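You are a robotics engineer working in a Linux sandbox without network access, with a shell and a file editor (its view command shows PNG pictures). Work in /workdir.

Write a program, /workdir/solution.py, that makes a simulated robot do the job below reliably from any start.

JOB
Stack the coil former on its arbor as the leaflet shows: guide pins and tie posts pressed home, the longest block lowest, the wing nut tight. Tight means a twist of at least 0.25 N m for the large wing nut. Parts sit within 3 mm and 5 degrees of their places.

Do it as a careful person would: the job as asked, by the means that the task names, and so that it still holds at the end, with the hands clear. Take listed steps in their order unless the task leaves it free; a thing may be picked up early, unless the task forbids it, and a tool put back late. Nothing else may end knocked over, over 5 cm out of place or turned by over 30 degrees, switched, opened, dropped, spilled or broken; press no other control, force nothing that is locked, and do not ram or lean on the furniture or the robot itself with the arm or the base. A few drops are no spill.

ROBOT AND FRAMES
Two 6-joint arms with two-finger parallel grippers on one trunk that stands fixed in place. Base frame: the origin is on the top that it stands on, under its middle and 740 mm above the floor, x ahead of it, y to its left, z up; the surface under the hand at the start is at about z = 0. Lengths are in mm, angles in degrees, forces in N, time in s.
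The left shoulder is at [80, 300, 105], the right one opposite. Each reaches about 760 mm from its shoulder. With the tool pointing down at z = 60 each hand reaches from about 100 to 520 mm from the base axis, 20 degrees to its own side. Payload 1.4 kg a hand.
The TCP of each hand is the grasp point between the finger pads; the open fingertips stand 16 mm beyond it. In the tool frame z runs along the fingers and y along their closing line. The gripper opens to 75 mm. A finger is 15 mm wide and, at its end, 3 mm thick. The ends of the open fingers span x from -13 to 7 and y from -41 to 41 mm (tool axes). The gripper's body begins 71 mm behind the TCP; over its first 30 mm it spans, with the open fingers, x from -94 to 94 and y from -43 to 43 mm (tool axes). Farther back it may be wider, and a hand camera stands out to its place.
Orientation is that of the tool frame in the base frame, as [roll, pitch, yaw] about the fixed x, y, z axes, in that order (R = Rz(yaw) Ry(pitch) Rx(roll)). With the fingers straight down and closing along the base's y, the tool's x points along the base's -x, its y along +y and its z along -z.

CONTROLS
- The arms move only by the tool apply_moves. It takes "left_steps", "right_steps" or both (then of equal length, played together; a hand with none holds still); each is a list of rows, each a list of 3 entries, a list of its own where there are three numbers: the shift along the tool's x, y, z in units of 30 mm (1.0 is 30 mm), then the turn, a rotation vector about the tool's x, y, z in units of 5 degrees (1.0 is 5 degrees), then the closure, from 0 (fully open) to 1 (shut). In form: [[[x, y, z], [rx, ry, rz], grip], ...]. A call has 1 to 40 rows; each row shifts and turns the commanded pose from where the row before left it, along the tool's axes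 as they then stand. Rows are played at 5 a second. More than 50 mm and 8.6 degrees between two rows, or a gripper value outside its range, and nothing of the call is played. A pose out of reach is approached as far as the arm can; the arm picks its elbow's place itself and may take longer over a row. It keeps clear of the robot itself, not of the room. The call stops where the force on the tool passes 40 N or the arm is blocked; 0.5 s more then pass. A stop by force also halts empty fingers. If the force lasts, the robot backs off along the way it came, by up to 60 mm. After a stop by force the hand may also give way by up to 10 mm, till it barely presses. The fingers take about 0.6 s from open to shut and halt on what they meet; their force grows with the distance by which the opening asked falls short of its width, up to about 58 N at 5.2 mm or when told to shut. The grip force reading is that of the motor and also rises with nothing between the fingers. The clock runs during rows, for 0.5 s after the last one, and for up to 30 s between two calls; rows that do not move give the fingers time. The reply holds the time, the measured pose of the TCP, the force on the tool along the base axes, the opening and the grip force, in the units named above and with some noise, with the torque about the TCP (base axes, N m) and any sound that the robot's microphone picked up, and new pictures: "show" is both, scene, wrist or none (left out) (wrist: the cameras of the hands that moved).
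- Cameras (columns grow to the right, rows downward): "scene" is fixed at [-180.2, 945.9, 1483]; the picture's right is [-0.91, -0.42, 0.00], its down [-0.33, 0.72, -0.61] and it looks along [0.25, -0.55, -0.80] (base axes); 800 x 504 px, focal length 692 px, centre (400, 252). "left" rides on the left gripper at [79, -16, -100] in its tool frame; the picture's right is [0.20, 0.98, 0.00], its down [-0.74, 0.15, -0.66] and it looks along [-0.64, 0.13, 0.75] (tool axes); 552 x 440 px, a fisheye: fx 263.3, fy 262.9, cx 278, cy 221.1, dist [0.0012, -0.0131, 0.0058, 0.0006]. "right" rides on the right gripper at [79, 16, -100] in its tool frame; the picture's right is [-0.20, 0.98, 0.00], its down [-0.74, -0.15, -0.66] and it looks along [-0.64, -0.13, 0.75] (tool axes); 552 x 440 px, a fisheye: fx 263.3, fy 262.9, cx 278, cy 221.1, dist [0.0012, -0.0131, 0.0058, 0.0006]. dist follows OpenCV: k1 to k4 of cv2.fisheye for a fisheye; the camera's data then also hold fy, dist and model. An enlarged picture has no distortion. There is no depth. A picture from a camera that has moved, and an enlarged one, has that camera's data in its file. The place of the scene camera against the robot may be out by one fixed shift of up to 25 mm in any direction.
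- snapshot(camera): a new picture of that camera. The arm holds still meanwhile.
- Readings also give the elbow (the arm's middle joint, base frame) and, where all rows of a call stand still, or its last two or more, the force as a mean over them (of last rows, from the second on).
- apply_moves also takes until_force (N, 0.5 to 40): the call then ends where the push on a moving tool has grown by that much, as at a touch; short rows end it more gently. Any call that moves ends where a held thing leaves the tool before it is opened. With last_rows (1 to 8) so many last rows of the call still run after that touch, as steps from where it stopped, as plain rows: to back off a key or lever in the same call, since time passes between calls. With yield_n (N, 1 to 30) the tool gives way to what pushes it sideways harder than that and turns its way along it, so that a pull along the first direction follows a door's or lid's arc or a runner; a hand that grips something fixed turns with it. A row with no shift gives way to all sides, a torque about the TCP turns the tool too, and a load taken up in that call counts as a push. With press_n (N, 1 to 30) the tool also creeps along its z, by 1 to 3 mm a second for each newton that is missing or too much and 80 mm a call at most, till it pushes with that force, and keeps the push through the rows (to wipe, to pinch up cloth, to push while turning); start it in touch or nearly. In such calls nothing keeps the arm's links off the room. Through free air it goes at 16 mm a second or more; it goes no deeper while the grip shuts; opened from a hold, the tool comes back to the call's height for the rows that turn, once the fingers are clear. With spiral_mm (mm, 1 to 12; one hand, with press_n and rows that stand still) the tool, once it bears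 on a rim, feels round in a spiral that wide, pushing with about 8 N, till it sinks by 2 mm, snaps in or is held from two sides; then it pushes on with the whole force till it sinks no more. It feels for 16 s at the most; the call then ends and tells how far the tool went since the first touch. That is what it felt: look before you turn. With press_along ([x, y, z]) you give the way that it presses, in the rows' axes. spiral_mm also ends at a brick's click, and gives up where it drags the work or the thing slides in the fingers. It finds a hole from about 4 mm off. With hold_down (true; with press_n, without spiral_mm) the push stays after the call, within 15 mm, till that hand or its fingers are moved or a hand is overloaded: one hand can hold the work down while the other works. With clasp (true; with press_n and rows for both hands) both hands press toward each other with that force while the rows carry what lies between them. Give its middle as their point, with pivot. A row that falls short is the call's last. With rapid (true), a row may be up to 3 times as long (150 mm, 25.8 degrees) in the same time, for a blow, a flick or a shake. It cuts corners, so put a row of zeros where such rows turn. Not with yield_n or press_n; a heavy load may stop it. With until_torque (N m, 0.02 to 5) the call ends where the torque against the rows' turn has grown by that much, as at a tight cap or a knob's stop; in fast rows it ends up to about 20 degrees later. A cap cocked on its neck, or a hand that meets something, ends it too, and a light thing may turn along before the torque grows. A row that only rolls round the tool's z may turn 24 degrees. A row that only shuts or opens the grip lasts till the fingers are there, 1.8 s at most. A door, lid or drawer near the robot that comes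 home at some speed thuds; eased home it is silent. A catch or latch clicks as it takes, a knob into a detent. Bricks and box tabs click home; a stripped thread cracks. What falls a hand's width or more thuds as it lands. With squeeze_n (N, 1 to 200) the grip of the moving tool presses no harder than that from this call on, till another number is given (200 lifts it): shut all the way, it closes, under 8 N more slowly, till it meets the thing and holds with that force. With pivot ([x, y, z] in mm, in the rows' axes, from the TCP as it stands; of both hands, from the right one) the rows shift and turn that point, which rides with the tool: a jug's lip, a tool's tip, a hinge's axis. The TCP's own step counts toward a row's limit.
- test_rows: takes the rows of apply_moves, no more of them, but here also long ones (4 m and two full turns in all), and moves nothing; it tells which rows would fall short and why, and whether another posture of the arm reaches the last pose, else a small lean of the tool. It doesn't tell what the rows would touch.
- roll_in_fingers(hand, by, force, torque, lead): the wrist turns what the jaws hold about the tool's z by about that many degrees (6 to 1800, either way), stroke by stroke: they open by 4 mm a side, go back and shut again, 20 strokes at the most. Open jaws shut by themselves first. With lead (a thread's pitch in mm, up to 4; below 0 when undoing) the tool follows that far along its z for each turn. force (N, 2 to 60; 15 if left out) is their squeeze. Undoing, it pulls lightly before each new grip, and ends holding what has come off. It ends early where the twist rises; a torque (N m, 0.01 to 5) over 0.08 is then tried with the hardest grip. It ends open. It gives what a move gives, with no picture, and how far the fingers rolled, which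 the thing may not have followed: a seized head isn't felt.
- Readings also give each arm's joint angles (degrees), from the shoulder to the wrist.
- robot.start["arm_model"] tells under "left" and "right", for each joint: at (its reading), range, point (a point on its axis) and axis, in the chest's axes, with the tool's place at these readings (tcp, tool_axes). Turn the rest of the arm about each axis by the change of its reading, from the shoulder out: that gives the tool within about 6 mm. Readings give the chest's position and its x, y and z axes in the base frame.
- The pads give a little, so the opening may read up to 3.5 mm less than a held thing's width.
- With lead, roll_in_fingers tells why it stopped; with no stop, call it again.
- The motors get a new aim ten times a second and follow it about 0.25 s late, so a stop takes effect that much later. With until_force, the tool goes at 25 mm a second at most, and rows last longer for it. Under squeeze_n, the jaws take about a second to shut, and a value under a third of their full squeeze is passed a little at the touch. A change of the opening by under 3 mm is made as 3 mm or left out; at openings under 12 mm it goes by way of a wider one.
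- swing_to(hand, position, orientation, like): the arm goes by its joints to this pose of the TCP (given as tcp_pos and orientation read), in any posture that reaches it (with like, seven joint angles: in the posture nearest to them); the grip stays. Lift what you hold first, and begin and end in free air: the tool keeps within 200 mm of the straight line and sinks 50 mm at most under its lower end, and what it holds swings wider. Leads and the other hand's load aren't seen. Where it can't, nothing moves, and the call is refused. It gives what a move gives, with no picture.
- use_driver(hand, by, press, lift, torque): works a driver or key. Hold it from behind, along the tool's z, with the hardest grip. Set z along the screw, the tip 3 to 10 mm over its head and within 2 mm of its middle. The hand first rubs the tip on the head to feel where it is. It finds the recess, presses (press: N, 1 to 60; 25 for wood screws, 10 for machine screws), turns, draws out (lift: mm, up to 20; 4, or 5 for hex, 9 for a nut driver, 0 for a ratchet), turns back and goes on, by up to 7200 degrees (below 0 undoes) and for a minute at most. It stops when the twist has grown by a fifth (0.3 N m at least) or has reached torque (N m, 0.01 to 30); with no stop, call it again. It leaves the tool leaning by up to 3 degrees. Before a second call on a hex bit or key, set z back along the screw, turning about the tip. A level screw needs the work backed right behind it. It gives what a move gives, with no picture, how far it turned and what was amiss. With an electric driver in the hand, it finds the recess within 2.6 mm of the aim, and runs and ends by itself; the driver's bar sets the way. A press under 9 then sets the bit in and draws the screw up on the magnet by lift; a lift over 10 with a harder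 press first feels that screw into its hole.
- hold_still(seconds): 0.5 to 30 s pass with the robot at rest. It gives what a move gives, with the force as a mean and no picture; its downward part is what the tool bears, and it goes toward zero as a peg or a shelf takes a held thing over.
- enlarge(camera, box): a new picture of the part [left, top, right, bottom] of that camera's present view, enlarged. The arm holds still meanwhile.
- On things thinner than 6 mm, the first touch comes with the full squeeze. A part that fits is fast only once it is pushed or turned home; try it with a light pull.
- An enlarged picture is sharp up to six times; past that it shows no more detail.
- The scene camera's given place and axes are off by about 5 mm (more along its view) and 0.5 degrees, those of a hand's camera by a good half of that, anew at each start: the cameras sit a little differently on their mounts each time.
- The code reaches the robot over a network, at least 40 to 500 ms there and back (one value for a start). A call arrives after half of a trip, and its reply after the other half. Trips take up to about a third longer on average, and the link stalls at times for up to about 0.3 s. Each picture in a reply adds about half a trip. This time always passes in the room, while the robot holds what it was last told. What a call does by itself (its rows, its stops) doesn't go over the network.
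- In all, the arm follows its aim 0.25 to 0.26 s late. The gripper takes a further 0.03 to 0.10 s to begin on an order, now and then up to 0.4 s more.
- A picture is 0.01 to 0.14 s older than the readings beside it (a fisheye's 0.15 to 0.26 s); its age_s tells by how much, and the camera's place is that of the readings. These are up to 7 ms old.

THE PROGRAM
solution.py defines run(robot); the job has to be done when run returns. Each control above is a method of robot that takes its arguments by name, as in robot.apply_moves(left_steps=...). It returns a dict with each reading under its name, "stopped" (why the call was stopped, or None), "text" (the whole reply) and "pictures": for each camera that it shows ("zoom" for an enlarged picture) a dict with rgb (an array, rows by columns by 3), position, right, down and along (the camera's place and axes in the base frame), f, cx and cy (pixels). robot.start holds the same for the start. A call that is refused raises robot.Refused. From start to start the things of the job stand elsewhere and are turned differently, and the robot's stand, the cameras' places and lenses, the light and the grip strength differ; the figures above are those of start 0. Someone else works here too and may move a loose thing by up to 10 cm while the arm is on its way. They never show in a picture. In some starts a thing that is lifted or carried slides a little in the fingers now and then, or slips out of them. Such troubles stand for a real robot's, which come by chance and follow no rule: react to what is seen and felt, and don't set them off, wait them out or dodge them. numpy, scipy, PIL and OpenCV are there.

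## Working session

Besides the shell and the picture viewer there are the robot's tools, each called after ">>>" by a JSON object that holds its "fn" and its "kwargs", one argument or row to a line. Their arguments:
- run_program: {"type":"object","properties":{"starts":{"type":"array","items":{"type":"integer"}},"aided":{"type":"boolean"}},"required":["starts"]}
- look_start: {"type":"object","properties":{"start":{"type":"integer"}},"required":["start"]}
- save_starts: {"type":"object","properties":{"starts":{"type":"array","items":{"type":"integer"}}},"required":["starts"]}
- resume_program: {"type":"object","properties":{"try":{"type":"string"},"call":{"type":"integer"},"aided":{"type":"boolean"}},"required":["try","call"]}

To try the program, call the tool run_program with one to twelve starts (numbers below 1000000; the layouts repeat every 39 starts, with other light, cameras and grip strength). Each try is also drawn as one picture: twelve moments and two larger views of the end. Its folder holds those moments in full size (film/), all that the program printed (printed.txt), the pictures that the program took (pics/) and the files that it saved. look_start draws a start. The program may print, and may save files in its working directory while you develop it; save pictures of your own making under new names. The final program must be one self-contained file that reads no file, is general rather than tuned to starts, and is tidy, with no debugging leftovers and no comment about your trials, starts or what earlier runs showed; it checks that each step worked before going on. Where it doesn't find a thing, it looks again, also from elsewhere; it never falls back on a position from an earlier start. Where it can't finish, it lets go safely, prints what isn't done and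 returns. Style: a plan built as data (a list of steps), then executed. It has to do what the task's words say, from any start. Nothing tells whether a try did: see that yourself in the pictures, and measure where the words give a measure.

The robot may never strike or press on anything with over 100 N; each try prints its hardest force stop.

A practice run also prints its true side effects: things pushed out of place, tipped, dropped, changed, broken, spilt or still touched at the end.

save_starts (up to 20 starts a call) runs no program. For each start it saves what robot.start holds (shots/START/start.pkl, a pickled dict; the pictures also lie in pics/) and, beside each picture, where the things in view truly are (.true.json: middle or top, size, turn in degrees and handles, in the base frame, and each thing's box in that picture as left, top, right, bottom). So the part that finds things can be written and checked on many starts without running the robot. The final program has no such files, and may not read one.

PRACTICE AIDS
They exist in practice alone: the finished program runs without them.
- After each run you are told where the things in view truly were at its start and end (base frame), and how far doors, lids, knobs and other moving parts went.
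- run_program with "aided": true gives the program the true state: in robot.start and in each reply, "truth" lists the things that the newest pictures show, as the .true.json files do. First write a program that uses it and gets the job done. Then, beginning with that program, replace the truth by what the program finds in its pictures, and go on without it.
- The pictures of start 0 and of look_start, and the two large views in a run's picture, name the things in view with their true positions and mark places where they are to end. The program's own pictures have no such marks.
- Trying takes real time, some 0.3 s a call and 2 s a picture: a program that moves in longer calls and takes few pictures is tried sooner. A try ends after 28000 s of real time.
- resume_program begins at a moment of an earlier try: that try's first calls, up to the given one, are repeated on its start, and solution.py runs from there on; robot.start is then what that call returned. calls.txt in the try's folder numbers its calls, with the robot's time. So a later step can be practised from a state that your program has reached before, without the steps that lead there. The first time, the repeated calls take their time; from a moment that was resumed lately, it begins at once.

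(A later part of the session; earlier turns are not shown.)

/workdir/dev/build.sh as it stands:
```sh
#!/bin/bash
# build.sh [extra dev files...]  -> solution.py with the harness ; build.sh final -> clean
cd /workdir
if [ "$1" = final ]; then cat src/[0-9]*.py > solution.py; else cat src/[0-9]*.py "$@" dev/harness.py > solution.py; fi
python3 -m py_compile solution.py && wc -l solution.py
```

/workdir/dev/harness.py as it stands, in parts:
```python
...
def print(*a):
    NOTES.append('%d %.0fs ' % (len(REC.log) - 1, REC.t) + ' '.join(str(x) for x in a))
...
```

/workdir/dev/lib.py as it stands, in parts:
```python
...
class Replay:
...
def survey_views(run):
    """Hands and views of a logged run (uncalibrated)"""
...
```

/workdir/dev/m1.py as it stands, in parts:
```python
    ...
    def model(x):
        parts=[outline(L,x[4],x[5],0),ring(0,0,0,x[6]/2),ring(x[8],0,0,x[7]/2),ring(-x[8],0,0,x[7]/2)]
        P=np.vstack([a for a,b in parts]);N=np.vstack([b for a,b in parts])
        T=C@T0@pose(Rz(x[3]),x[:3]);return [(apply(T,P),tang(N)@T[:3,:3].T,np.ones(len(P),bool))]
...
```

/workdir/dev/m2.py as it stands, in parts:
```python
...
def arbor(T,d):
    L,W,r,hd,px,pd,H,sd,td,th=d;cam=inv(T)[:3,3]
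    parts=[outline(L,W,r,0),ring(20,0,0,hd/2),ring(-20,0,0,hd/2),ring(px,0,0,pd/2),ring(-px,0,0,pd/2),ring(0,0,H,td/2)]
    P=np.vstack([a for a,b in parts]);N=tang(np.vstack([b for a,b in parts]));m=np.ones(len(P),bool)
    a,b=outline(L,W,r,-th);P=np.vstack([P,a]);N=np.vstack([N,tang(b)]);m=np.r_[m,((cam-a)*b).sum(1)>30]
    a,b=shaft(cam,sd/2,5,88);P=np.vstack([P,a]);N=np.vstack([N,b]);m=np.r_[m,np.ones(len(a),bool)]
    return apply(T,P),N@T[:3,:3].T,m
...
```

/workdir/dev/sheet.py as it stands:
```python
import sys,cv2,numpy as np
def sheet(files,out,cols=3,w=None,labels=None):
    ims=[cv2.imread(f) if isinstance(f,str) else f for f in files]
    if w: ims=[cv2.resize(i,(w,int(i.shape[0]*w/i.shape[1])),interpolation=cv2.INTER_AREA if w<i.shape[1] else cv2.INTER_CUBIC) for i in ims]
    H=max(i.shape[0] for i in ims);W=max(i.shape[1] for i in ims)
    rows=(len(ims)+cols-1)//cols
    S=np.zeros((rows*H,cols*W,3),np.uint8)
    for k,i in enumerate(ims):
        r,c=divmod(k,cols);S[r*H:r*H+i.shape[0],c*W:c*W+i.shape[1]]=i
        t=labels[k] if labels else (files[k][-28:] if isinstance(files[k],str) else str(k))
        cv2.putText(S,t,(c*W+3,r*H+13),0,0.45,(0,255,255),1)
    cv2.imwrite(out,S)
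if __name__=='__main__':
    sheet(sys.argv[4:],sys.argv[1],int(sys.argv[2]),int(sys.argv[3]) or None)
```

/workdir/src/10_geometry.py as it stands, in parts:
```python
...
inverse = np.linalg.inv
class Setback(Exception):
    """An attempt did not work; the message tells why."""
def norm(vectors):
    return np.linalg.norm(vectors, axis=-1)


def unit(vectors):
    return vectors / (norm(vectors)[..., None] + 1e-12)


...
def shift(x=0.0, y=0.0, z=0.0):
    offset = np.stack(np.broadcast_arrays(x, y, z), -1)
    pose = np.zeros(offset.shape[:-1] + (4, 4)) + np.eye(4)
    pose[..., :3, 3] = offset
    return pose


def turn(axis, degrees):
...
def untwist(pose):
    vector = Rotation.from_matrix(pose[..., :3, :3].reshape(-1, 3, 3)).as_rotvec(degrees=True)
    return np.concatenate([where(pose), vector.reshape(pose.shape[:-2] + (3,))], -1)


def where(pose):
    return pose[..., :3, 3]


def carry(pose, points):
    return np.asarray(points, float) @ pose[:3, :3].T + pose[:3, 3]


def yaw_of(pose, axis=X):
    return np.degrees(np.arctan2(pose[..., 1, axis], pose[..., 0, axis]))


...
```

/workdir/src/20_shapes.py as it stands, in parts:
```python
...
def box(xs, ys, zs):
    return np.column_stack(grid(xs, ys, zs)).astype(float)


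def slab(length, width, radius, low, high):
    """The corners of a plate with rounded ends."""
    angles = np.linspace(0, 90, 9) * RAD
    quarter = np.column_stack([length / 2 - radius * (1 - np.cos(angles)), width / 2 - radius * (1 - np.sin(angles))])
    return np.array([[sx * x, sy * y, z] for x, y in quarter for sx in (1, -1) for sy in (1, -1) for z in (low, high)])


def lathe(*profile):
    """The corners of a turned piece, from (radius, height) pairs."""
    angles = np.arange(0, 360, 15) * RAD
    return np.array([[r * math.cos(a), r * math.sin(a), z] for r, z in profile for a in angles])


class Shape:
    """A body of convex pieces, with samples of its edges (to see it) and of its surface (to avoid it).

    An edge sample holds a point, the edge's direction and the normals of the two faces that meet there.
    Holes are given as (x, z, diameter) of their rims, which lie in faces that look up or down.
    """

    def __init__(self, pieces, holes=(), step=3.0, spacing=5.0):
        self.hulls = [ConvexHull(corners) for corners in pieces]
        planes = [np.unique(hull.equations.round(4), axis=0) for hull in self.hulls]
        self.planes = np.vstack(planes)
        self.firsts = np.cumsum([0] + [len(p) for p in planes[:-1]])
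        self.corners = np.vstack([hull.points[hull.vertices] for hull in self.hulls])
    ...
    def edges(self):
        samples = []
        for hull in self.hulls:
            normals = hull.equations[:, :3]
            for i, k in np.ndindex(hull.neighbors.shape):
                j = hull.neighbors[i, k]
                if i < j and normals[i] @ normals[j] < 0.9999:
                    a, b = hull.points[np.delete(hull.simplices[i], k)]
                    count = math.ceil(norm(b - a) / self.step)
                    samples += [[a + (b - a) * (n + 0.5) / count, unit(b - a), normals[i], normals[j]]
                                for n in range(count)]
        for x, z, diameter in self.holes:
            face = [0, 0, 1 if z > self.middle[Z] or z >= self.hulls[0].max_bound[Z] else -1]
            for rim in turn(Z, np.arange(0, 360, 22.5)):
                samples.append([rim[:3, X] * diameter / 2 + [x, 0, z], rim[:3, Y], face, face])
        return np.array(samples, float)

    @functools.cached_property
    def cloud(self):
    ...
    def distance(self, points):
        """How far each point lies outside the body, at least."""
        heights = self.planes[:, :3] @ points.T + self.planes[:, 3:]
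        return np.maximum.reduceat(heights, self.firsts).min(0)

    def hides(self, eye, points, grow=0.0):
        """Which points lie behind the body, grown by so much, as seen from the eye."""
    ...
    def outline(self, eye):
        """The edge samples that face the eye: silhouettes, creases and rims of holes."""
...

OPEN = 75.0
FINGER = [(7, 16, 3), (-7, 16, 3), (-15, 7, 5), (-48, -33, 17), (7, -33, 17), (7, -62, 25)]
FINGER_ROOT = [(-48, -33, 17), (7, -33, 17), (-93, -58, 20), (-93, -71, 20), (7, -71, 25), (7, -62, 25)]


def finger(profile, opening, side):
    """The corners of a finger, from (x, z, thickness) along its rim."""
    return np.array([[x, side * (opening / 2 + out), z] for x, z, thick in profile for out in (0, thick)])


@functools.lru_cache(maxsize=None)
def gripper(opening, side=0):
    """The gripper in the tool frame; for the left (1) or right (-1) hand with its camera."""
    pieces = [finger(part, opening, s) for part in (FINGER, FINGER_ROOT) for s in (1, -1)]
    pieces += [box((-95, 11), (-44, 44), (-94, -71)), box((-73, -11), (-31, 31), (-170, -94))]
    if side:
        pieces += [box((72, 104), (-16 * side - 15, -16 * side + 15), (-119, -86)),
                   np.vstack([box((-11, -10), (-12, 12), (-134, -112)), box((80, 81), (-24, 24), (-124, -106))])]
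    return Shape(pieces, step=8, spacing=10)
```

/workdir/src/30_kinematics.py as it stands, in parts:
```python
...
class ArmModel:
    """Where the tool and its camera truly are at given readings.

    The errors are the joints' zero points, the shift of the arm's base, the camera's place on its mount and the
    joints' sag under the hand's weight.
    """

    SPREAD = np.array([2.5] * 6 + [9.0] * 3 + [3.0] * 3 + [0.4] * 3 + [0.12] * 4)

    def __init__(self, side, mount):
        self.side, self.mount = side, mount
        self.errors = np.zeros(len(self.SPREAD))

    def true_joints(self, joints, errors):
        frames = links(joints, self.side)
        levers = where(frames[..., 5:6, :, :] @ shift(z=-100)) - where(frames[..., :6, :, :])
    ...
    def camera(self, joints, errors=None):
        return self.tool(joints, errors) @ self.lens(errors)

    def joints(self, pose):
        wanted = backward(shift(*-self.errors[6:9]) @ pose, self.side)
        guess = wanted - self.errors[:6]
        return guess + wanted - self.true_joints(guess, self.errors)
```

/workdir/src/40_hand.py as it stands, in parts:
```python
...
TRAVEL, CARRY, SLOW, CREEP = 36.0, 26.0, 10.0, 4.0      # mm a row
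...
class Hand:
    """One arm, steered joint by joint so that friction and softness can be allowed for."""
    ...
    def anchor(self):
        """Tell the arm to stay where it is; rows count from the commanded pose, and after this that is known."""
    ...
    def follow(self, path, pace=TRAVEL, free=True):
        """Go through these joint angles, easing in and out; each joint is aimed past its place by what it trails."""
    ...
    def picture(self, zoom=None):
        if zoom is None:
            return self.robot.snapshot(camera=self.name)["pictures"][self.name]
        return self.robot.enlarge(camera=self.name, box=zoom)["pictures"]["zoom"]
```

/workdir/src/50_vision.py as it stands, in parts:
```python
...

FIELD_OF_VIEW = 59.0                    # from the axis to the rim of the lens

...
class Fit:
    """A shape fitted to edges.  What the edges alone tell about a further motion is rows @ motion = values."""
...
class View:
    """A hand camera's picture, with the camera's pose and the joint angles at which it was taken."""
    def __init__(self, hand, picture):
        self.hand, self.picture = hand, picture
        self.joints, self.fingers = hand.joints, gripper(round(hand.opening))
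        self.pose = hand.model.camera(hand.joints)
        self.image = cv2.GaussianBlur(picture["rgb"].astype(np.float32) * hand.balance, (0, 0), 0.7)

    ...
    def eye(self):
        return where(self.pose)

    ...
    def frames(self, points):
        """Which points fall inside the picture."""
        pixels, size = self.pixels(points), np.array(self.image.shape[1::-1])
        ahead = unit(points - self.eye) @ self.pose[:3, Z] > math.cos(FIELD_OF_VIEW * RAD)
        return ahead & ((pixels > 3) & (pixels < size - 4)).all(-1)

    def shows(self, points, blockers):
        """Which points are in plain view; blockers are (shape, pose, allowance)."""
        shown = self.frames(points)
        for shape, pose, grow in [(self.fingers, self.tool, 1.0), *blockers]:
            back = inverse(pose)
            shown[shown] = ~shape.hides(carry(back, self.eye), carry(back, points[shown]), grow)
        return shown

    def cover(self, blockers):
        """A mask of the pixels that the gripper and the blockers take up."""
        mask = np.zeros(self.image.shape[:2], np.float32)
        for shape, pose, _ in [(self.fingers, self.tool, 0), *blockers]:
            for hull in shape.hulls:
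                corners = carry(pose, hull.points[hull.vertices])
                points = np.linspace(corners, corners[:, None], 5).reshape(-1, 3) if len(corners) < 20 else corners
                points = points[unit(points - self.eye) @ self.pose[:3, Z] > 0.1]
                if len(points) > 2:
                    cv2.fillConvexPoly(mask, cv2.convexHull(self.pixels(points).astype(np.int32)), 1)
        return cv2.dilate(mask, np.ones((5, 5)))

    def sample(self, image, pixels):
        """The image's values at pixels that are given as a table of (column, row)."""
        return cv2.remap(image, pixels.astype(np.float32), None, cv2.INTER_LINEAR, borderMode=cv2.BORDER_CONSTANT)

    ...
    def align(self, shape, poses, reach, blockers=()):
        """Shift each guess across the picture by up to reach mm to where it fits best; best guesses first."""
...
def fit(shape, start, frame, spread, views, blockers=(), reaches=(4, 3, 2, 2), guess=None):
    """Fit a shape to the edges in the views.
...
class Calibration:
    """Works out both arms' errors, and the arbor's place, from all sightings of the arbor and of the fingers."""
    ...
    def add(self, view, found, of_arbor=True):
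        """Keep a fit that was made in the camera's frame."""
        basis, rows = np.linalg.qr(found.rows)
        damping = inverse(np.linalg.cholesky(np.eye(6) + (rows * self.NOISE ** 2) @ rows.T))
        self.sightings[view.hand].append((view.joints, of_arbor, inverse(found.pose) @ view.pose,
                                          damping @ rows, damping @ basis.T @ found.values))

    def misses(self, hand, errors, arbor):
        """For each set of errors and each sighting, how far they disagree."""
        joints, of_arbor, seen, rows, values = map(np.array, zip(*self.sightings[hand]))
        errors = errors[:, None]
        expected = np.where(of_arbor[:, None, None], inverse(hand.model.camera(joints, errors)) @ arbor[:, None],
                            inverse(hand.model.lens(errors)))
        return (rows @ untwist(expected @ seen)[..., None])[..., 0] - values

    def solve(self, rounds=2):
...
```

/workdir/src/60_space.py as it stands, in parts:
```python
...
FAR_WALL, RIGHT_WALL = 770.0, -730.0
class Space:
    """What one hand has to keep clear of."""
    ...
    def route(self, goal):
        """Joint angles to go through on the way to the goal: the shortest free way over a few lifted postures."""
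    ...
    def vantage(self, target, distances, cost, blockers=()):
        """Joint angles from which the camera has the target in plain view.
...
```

View /workdir/tmp/s.png

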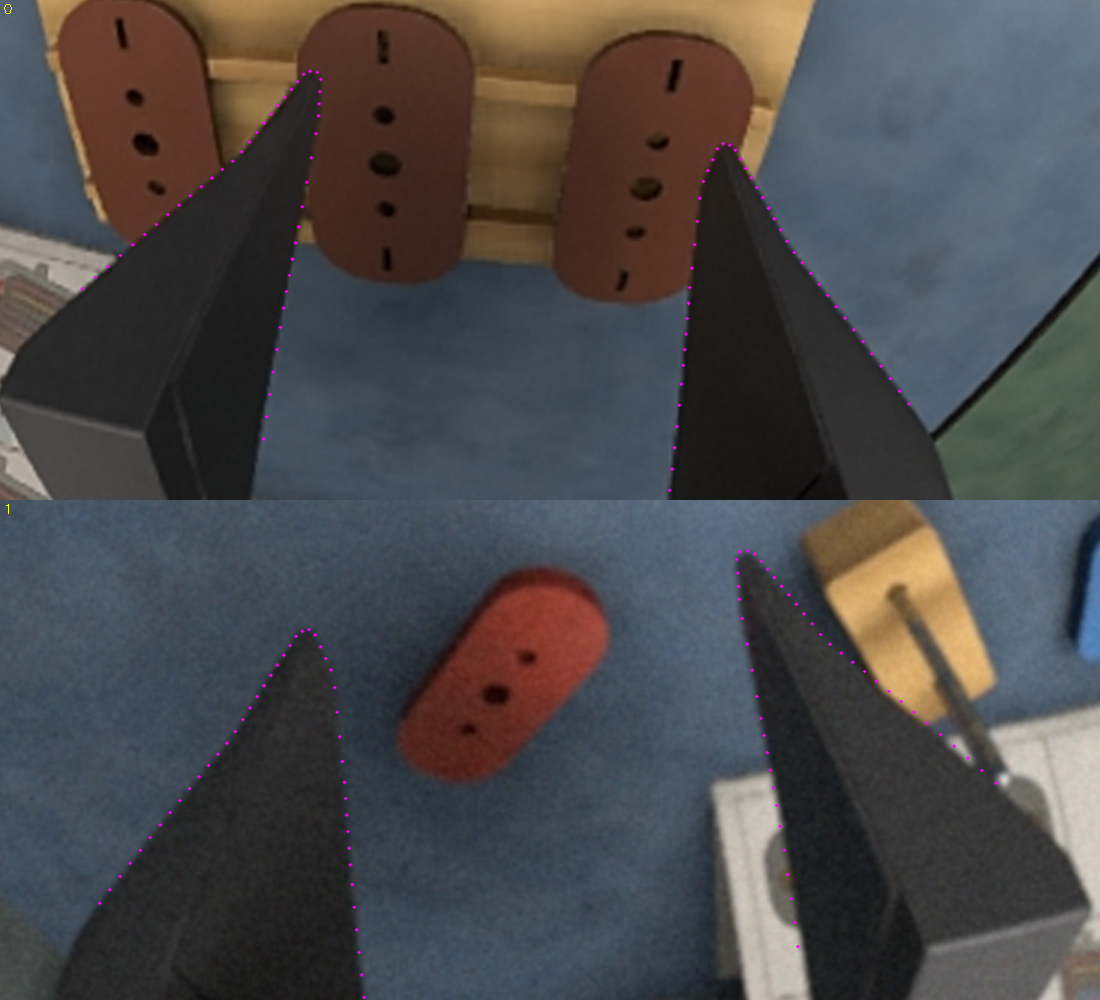

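```bash
cd /workdir && python3 - <<'E'
s=open('src/20_shapes.py').read()
a=s.index('OPEN = 75.0')
s=s[:a]+'''OPEN = 75.0
FINGER = [[(7, 16, 2.7), (-4, 16, 2.7), (-16.2, 2.2, 4), (-26.4, -13, 6), (8.6, -13, 6.7)],
          [(-26.4, -13, 6), (8.6, -13, 6.7), (-49, -45, 15), (9.2, -45, 19.3)],
          [(-49, -45, 15), (9.2, -45, 19.3), (9.5, -58, 25), (9.5, -71, 25), (-93, -71, 18), (-93, -56, 18)]]


def fingers(opening, count):
    """The outermost pieces of both fingers; FINGER gives each as (x, z, thickness) along its rim."""
    return [np.array([[x, side * (opening / 2 + out), z] for x, z, thick in rim for out in (0, thick)])
            for rim in FINGER[:count] for side in (1, -1)]


@functools.lru_cache(maxsize=None)
def gripper(opening, side=0):
    """The gripper in the tool frame; for the left (1) or right (-1) hand with its camera."""
    pieces = fingers(opening, 3) + [box((-95, 11), (-44, 44), (-94, -71)), box((-73, -11), (-31, 31), (-170, -94))]
    if side:
        pieces += [box((72, 104), (-16 * side - 15, -16 * side + 15), (-119, -86)),
                   np.vstack([box((-11, -10), (-12, 12), (-134, -112)), box((80, 81), (-24, 24), (-124, -106))])]
    return Shape(pieces, step=8, spacing=10)


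'''
s=s.replace('''        for x, z, diameter in self.holes:
            face = [0, 0, 1 if z > self.middle[Z] or z >= self.hulls[0].max_bound[Z] else -1]
            for rim in turn(Z, np.arange(0, 360, 22.5)):
                samples.append([rim[:3, X] * diameter / 2 + [x, 0, z], rim[:3, Y], face, face])
        return np.array(samples, float)
''','''        points, _, first, second = np.swapaxes(samples, 0, 1)
        seam = (self.distance(points + first) < 0.42) | (self.distance(points + second) < 0.42)
        samples = list(np.array(samples)[~seam])
        for x, z, diameter in self.holes:
            face = [0, 0, 1 if z >= self.hulls[0].max_bound[Z] else -1]
            for rim in turn(Z, np.arange(0, 360, 22.5)):
                samples.append([rim[:3, X] * diameter / 2 + [x, 0, z], rim[:3, Y], face, face])
        return np.array(samples, float)
''')
s=s.replace("which lie in faces that look up or down.","which lie in the top or the bottom of the first piece.")
open('src/20_shapes.py','w').write(s)
s=open('src/50_vision.py').read()
s=s.replace('''        self.joints, self.fingers = hand.joints, gripper(round(hand.opening))
''','''        self.joints, self.gripper = hand.joints, gripper(round(hand.opening))
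''')
s=s.replace('''    def shows(self, points, blockers):
        """Which points are in plain view; blockers are (shape, pose, allowance)."""
        shown = self.frames(points)
        for shape, pose, grow in [(self.fingers, self.tool, 1.0), *blockers]:
''','''    def with_gripper(self, blockers):
        """Blockers are (shape, pose, allowance); None stands for none, not even the camera's own gripper."""
        return [] if blockers is None else [(self.gripper, self.tool, 1.0), *blockers]

    def shows(self, points, blockers):
        """Which points are in plain view."""
        shown = self.frames(points)
        for shape, pose, grow in self.with_gripper(blockers):
''')
s=s.replace("for shape, pose, _ in [(self.fingers, self.tool, 0), *blockers]:","for shape, pose, _ in self.with_gripper(blockers):")
s=s.replace("FIELD_OF_VIEW = 59.0 ","FIELD_OF_VIEW = 59.5 ")
open('src/50_vision.py','w').write(s)
s=open('src/30_kinematics.py').read()
s=s.replace("[9.0] * 3 + [3.0] * 3 + [0.4] * 3 + [0.12] * 4","[9.0] * 3 + [2.0, 2.0, 3.5] + [0.3] * 3 + [0.12] * 4")
open('src/30_kinematics.py','w').write(s)
E
cat > src/55_things.py <<'E'
# ------------------------------------------------------------------------------------------------------ things

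TINTS = {       # about 1 on a thing of that colour and 0 on the table, whatever the brightness
    "red": lambda r, g, b: (r - g - np.maximum(g - b, 0)) / (r + g) / 0.12,
    "yellow": lambda r, g, b: (np.minimum(r, g) - b) / (g + b) / 0.15,
    "green": lambda r, g, b: (g - np.maximum(r, b)) / (g + b) / 0.1,
    "blue": lambda r, g, b: ((b - r) / (b + r) - 0.15) / 0.3,
    "grey": lambda r, g, b: 1.3 - np.maximum(abs(b - r), abs(g - r)) / (b + r) / 0.1,
}


@dataclass(eq=False)
class Kind:
    """A sort of thing.  Its frame has z up as it stands in the finished former, and the origin at its foot."""
    name: str
    shape: Shape
    tint: str = "grey"
    rests: list = field(default_factory=lambda: [np.eye(4)])    # how it lies on the table, over the origin
    period: int = 180                   # the turn after which it looks the same as it lies
    width: float = 0.0                  # between the pads
    grips: np.ndarray = None            # poses of the tool in its frame
    spins: np.ndarray = None            # turns that leave it the same to a grip


@dataclass(eq=False)
class Thing:
    kind: Kind
    pose: np.ndarray = None             # None while its place isn't known
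    placed: bool = False

    @property
    def middle(self):
        return carry(self.pose, self.kind.shape.middle)


def resting(shape, tilt):
    """The pose in which a shape, tilted so, lies on the table over the origin."""
    middle = carry(tilt, shape.middle)
    return shift(-middle[X], -middle[Y], -carry(tilt, shape.corners)[:, Z].min()) @ tilt


def flat(name, tint, length, width, thickness, radius, bore, guide):
    holes = [(x, z, guide if x else bore) for x in (-20, 0, 20) for z in (0, thickness)]
    shape = Shape([slab(length, width, radius, 0, thickness)], holes)
    return Kind(name, shape, tint, width=width)


def block(colour, tint, length, width):
    return flat(colour + " block", tint, length, width, 12, 0.465 * width, 10.8, 7)


def turned(*profile):
    return [lathe(low, high) for low, high in zip(profile, profile[1:]) if high[1] > low[1]]


BASE_TOP, SHAFT = 44.0, 120.0
ARBOR = Kind("arbor", Shape([slab(166, 56, 20, -14, 0), lathe((5, 0), (5, SHAFT - 1), (4, SHAFT))],
                            [(x, 0, 6.15) for x in (-70, -20, 20, 70)], step=4, spacing=4), rests=[shift(z=BASE_TOP)])
PLATE = flat("plate", "red", 116, 56, 5, 24, 11, 7.2)
PLATE.rests = [shift(z=14), shift()]
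RED, YELLOW, GREEN = block("red", "red", 100, 44), block("yellow", "yellow", 90, 40), block("green", "green", 80, 36)
BLUE, WHITE = block("blue", "blue", 70, 32), block("white", "grey", 60, 28)
PIN = Kind("guide pin", Shape([lathe((1.75, 0), (3, 1.25), (3, 106.75), (1.75, 108))], spacing=3), width=6)
PIN.rests = [resting(PIN.shape, turn(Y, 90))]
POST = Kind("tie post", Shape([lathe((1.7, 0), (3, 1.3), (3, 10)), lathe((6.5, 10), (6.5, 22), (4.5, 24)),
                               lathe((4.5, 24), (4.5, 29)), lathe((4.5, 29), (6.5, 31), (6.5, 39), (5.5, 40))],
                              step=1.5, spacing=3), "yellow", period=360, width=13)
POST.rests = [resting(POST.shape, turn(Y, 90))]
WING = [(9.5, 14.5), (15, 16), (24.7, 26), (24.7, 34), (22, 36), (15.5, 36), (8, 24)]
NUT = Kind("wing nut", Shape([lathe((12.5, 0), (12.5, 12)), lathe((9.5, 12), (9.5, 24))]
                             + [np.array([[s * r, y, z] for r, z in WING for y in (-2, 2)]) for s in (1, -1)],
                             [(0, 0, 10.5)], step=1.5, spacing=3), period=360, width=25)
NUT.rests = [resting(NUT.shape, turn(Y, tilt) @ turn(Z, spin)) for tilt, spin in ((103, 90), (91, 64), (91, 116), (0, 0))]
PIN_BLOCK = Kind("pin block", Shape([box((-42.5, 42.5), (-20, 20), (0, 30))], [(x, 30, 7) for x in (-25, 25)]), "yellow")
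POST_BLOCK = Kind("post block", Shape([box((-45, 45), (-20, 20), (0, 16))], [(x, 16, 7) for x in (-22, 22)]), "yellow")


E
cat > src/65_search.py <<'E'
# --------------------------------------------------------------------------------------------- finding things

LYING = (8, 8, 2, 0.7, 0.7, 8)          # how far a thing that lies on the table may be from a guess


def tint_of(kind, colours):
    return TINTS[kind.tint](*np.moveaxis(colours + 8, -1, 0))


def looks_like(kind, view, pose, blockers):
    """How much of its tint the picture has where a thing of this kind would be."""
    shape = kind.shape
    points = shape.cloud[~shape.hides(carry(inverse(pose), view.eye), shape.cloud, -0.3)]
    points = carry(pose, points)
    points = points[view.shows(points, blockers)]
    return np.median(tint_of(kind, view.sample(view.image, view.pixels(points)[None]))) if len(points) else 0.0


@functools.lru_cache(maxsize=None)
def footprints(kind, cell):
    """Filters that answer to the kind's outline on a map with cells of this size, for a ring of turns."""
    half = int((kind.shape.radius + 14) / cell)
    filters = {}
    for yaw in range(0, 180, 15):
        inside = np.zeros((2 * half + 1,) * 2, np.uint8)
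        for hull in kind.shape.hulls:
            corners = carry(turn(Z, yaw) @ kind.rests[0], hull.points)[:, :2] / cell + half
            cv2.fillConvexPoly(inside, cv2.convexHull(corners.round().astype(np.int32)), 1)
        away = cv2.distanceTransform(1 - inside, cv2.DIST_L2, 3) * cell
        around = (away > 4) & (away < 13)
        filters[yaw] = np.float32(inside / inside.sum() - around / around.sum())
    return filters


def blobs(kind, view, cover, height):
    """Places and turns at which a map of the table at this height shows the kind's colour and outline."""
    cell = 2.5
    x, y = np.meshgrid(*(np.arange(max(view.eye[axis] - 400, low), min(view.eye[axis] + 400, high), cell)
                         for axis, low, high in ((X, -40, FAR_WALL), (Y, RIGHT_WALL, 760))))
    points = np.stack([x, y, np.full(x.shape, height)], -1)
    pixels = view.pixels(points)
    usable = view.frames(points) & (unit(view.eye - points)[..., Z] > 0.4) & (view.sample(cover, pixels) < 0.1)
    tints = np.float32(tint_of(kind, view.sample(view.image, pixels)).clip(0, 1) * usable)
    filters = footprints(kind, cell)
    answers = np.array([cv2.filter2D(tints, -1, kernel, borderType=cv2.BORDER_CONSTANT) for kernel in filters.values()])
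    best = answers.max(0) * usable
    while best.max() > 0.2:
        at = np.unravel_index(best.argmax(), best.shape)
        yield x[at], y[at], list(filters)[answers[(slice(None), *at)].argmax()]
        best[np.hypot(x - x[at], y - y[at]) < 0.8 * kind.shape.radius] = 0


def best_fit(kind, view, guesses, reach, spread, blockers, tries=3):
    """The best supported fit that starts from one of the guesses, which are poses on the table."""
    fits = [Fit(np.eye(4), 0.0, 0.0)]
    for pose in view.align(kind.shape, guesses, reach, blockers)[:tries]:
        middle = carry(pose, kind.shape.middle)
        level = carry(min(guesses, key=lambda guess: abs(guess - pose)[:3, :3].sum()), kind.shape.middle)[Z]
        slide = (middle - view.eye) * (level - middle[Z]) / (middle - view.eye)[Z]
        fits.append(fit(kind.shape, shift(*slide) @ pose, shift(*middle + slide), spread, [view], blockers))
    return max(fits, key=lambda found: found.support)


def guesses_at(kind, x, y, yaw):
    turns = range(0, 360, 15) if kind is NUT else [half + off for half in range(0, kind.period, 180) for off in (-7, 0, 7)]
    return [shift(x, y) @ turn(Z, yaw + by) @ rest for rest in kind.rests for by in turns]


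def search(kind, view, blockers, count, spread=LYING):
    """Fits for the likeliest places of this kind in the view; at most so many places are tried."""
    top = carry(kind.rests[0], kind.shape.hulls[0].points)[:, Z].max()
    height = top if kind.rests[0][Z, Z] > 0.9 else top / 2
    for x, y, yaw in itertools.islice(blobs(kind, view, view.cover(blockers), height), count):
        yield best_fit(kind, view, guesses_at(kind, x, y, yaw), 12, spread, blockers)


E
cat > src/70_world.py <<'E'
# ------------------------------------------------------------------------------------------------------- world

REST = np.array([-15, -5, 85, 70, 90, 0.0])             # joint angles of an arm that waits
ARBOR_ZONE = Kind("arbor zone", Shape([box((290, 440), (-260, 260), (110, BASE_TOP + SHAFT))], step=20, spacing=20))
LEAFLET_ZONE = Kind("leaflet zone", Shape([box((530, 570), (-450, 450), (110, 250))], step=25, spacing=25))


def steepness(sight):
    return np.degrees(np.arcsin(-sight[..., Z]))


class World:
    """The two hands and all that is known about the table."""

    def __init__(self, robot):
        self.hands = [Hand(robot, "left"), Hand(robot, "right")]
        self.arbor = Thing(ARBOR)
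        self.things = [self.arbor, Thing(ARBOR_ZONE, np.eye(4)), Thing(LEAFLET_ZONE, np.eye(4))]
        self.floor = 120.0              # the hands stay above this until the table has been looked over
        self.calibration = Calibration(self.hands, self.arbor)

    def other(self, hand):
        return self.hands[hand is self.hands[0]]

    def forget(self, kind):
        self.things = [thing for thing in self.things if thing.kind is not kind]

    def go(self, hand, joints, without=()):
        hand.follow(Space(self, hand, without).route(joints), CARRY if hand.held else TRAVEL)

    def look(self, hand):
        return View(hand, hand.picture())

    def look_at(self, hand, target, distances, cost):
        self.go(hand, Space(self, hand).vantage(np.asarray(target, float), distances, cost))
        return self.look(hand)

    def sight_fingers(self, view):
        """Learn from the open fingers how the camera sits on its mount."""
        shape, lens = Shape(fingers(view.hand.opening, 2), step=2), view.hand.model.lens()
        start = view.pose @ inverse(lens)
        guesses = [shift(*view.pose[:3, Z] * depth) @ start for depth in range(-8, 9, 2)]
        found = max((fit(shape, start, view.pose, ArmModel.SPREAD[9:15], [view], None, guess=guess)
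                     for guess in view.align(shape, guesses, 6, None)[:3]), key=lambda found: found.support)
        if found.support > 0.45:
            self.calibration.add(view, found, of_arbor=False)
        return found

    def sight_arbor(self, view, start, doubt, blockers=()):
        """Fit the arbor in the camera's frame; the camera's place and aim are in doubt by so many degrees."""
        tilts = np.linspace(-doubt, doubt, 5 if doubt > 2 else 3 if doubt > 0.5 else 1) * (doubt > 0.5)
        guesses = [start @ turn(X, a) @ turn(Y, b) @ turn(Z, c) for a in tilts for b in tilts for c in tilts[::2]]
        spread = doubt * np.array([4, 4, 4, 1, 1, 1])
        return max((fit(ARBOR.shape, start, view.pose, spread, [view], blockers, guess=guess)
                    for guess in view.align(ARBOR.shape, guesses, 2 + 7 * doubt, blockers)[:6]),
                   key=lambda found: found.support, default=Fit(start, 0.0, 0.0))

    def find_arbor(self, hand):
        for y in (0, 130, -130, 260, -260):
            view = self.look_at(hand, (370, y, 80), (330, 370, 410),
                                lambda joints, sight: abs(steepness(sight) - 48) + 0.1 * norm(joints - REST))
            for rough in search(ARBOR, view, [], 4, (20, 20, 15, 4, 4, 6)):
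                if rough.support > 0.45:
                    level = shift(*where(rough.pose)[:2], BASE_TOP) @ turn(Z, yaw_of(rough.pose) % 180)
                    found = self.sight_arbor(view, level, 5)
                    if found.support > 0.75 and found.seen > 0.6:
                        self.arbor.pose = level
                        self.forget(ARBOR_ZONE)
                        return view, found
        raise Setback("the arbor was not found")

    def calibrate(self, hand):
        """Look at the arbor from postures as unlike as can be, and correct the arm's model by what is seen."""
        views = []
        if self.arbor.pose is None:
            view, found = self.find_arbor(hand)
            self.calibration.add(view, found)
            self.calibration.solve(4)
            views.append(view)

        def cost(joints, sight):
            unlike = cdist(joints * weights, np.array([REST] + [view.joints for view in views]) * weights).min(1)
            return np.maximum(abs(steepness(sight) - 42) - 17, 0) * 5 - unlike

        weights = np.array([1, 1, 0.8, 0.6, 0.8, 0.4])
        for _ in range(10):
            view = self.look_at(hand, carry(self.arbor.pose, (0, 0, 45)), (230, 280, 330), cost)
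            known = sum(of_arbor for _, of_arbor, *_ in self.calibration.sightings[hand])
            found = self.sight_arbor(view, self.arbor.pose, (6, 4, 3, 2, 1.5, 1)[min(known, 5)])
            views.append(view)
            if found.support > 0.7:
                self.calibration.add(view, found)
                self.sight_fingers(view)
                self.calibration.solve(3)
                if known >= 6:
                    return
        raise Setback(f"the {hand.name} camera does not make out the arbor")


E
cat > dev/e6.py <<'E'
_sa=World.sight_arbor
def _sight(s,v,st,d,b=()):
    F=_sa(s,v,st,d,b);print('arbor',v.hand.name,v.joints.round(),d,round(F.support,2),round(F.seen,2),untwist(inverse(st)@F.pose));return F
World.sight_arbor=_sight
_sf=World.sight_fingers
def _sightf(s,v):
    F=_sf(s,v);print('fingers',round(F.support,2),untwist(inverse(v.hand.model.mount)@inverse(F.pose)@v.pose));return F
World.sight_fingers=_sightf
def run(robot):
    w=World(robot)
    for h in w.hands:
        h.anchor()
        w.sight_fingers(View(h,robot.start['pictures'][h.name]))
    w.arbor.pose=np.eye(4);w.calibration.solve();w.arbor.pose=None
    for h in w.hands: w.go(h,REST)
    for h,pts in zip(w.hands,([(200,40),(200,280),(420,250),(450,480)],[(200,-100),(480,-200),(560,-450),(300,-380),(200,-560)])):
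        w.calibrate(h)
        for x,y in pts:
            w.look_at(h,(x,y,10),(280,320,360),lambda q,s:abs(steepness(s)-62)+.1*norm(q-h.joints))
        w.go(h,REST)
    C=w.calibration
    for h in w.hands: print(h.model.errors,norm(C.misses(h,h.model.errors[None],w.arbor.pose[None])[0]).round(1))
    print(where(w.arbor.pose),yaw_of(w.arbor.pose))
E
dev/build.sh dev/e6.py && cat > dev/v6.py <<'E'
exec(open('/workdir/dev/lib.py').read())
for n in range(117,123):
    R=Replay(f'010_start{n}');w=World(R)
    for h in w.hands:
        v=View(h,R.start['pictures'][h.name]);F=w.sight_fingers(v);print(round(F.support,2),untwist(inverse(v.hand.model.mount)@inverse(F.pose)@v.pose),end=' ')
    w.arbor.pose=np.eye(4);w.calibration.solve();print(h.model.errors[9:15])
    H,V=survey_views(f'010_start{n}')
    for v in (V[2],V[9]):
        t=time.time()
        for r in search(ARBOR,v,[],4,(20,20,15,4,4,6)):
            if r.support>.45: print('   ',round(r.support,2),round(w.sight_arbor(v,shift(*where(r.pose)[:2],44)@turn(Z,yaw_of(r.pose)%180),5).support,2),round(time.time()-t,1))
E
python3 dev/v6.py
```

```text
1081 solution.py
0.47 [-0.99  0.8   7.39 -0.13  0.25 -0.06] 0.46 [-0.73 -3.2  -1.31  0.31  0.1   0.34] [-0.72 -3.14 -1.31  0.29  0.09  0.32]
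    0.92 0.92 1.0
    0.61 0.6 1.0
0.47 [ 1.53 -0.9  -5.49  0.1   0.09  0.03] 0.43 [-0.78 -0.57 -1.14  0.1   0.09  0.16] [0. 0. 0. 0. 0. 0.]
    0.64 0.82 1.2
0.49 [ 0.2  -1.43 -1.23  0.14  0.06 -0.33] 0.44 [ 0.65 -0.7   2.88  0.23  0.21  0.27] [0. 0. 0. 0. 0. 0.]
0.48 [-3.37 -2.04  2.86  0.4  -0.19 -0.04] 0.49 [-2.92 -0.44  1.5   0.37 -0.12  0.33] [-2.85 -0.43  1.49  0.35 -0.12  0.3 ]
    0.83 0.9 1.2
0.45 [-1.35 -2.89 -1.17  0.13 -0.1  -0.22] 0.43 [ 1.85 -1.99  3.2  -0.01  0.24  0.3 ] [0. 0. 0. 0. 0. 0.]
    0.9 0.91 1.2
    0.91 0.91 1.3
0.52 [0.34 0.19 3.32 0.2  0.24 0.01] 0.48 [ 3.79 -3.02  6.81  0.3   0.25  0.49] [ 3.71 -2.97  6.77  0.28  0.24  0.45]
    0.93 0.94 1.2
    0.74 0.9 1.1
```

```bash
cd /workdir; ls src dev runs | head -120; wc -l src/*.py; cat dev/build.sh dev/harness.py
```

```text
dev:
build.sh
e1.py
e2.py
e3.py
e4.py
e5.py
e6.py
fake.py
grid.py
harness.py
kin.py
lib.py
m1.py
m2.py
m3.py
m4.py
m5.py
m6.py
m7.py
sheet.py
show.py
v1.py
v2.py
v3.py
v4.py
v5.py
v6.py
vis0.py
xarm.py

runs:
002_start1
004_start12
005_start12
006_start12
006_start51
006_start90
007_start10
007_start12
007_start22
007_start47
007_start7
007_start8
008_start12
009_start24
009_start3
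010_start117
010_start118
010_start119
010_start120
010_start121
010_start122
010_start123
010_start124
010_start125
010_start126
010_start127
010_start128

src:
10_geometry.py
20_shapes.py
30_kinematics.py
40_hand.py
50_vision.py
55_things.py
60_space.py
65_search.py
70_world.py
   96 src/10_geometry.py
  117 src/20_shapes.py
  113 src/30_kinematics.py
  133 src/40_hand.py
  216 src/50_vision.py
   77 src/55_things.py
   99 src/60_space.py
   76 src/65_search.py
   99 src/70_world.py
 1026 total
#!/bin/bash
# build.sh [extra dev files...]  -> solution.py with the harness ; build.sh final -> clean
cd /workdir
if [ "$1" = final ]; then cat src/[0-9]*.py > solution.py; else cat src/[0-9]*.py "$@" dev/harness.py > solution.py; fi
python3 -m py_compile solution.py && wc -l solution.py

# ---- dev harness (not part of the final program)
import pickle, time, traceback, builtins
np.set_printoptions(precision=2, suppress=True, linewidth=200)
class Recorder:
    def __init__(s, robot):
        s._r = robot; s.Refused = robot.Refused; s.start = robot.start; s.log = [('start', {}, s.slim(robot.start))]; s.t = robot.start['t']
    def slim(s, r):
        r = dict(r); r['pictures'] = {k: {a: b for a, b in p.items() if a != 'rgb'} for k, p in (r.get('pictures') or {}).items()}
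        return r
    def __getattr__(s, name):
        def call(**k):
            try: r = getattr(s._r, name)(**k)
            except s.Refused as e:
                s.log.append((name, k, 'REFUSED ' + str(e))); print('REFUSED', name, e); raise
            s.log.append((name, k, s.slim(r))); s.t = r.get('t', s.t)
            if r.get('stopped'): print('STOPPED', r['stopped'])
            return r
        return call
NOTES = []
def print(*a):
    NOTES.append('%d %.0fs ' % (len(REC.log) - 1, REC.t) + ' '.join(str(x) for x in a))
_run = run
def run(robot):
    global REC
    REC = Recorder(robot); t0 = time.time(); c0 = time.process_time()
    try: _run(REC)
    except Exception: print(traceback.format_exc()); builtins.print('CRASH')
    finally:
        pickle.dump(REC.log, open('log.pkl', 'wb'))
        open('notes.txt', 'w').write('\n'.join(NOTES) + '\n')
        builtins.print(NOTES[-1][-160:] if NOTES else '', '| wall', round(time.time() - t0), 'cpu', round(time.process_time() - c0))
```

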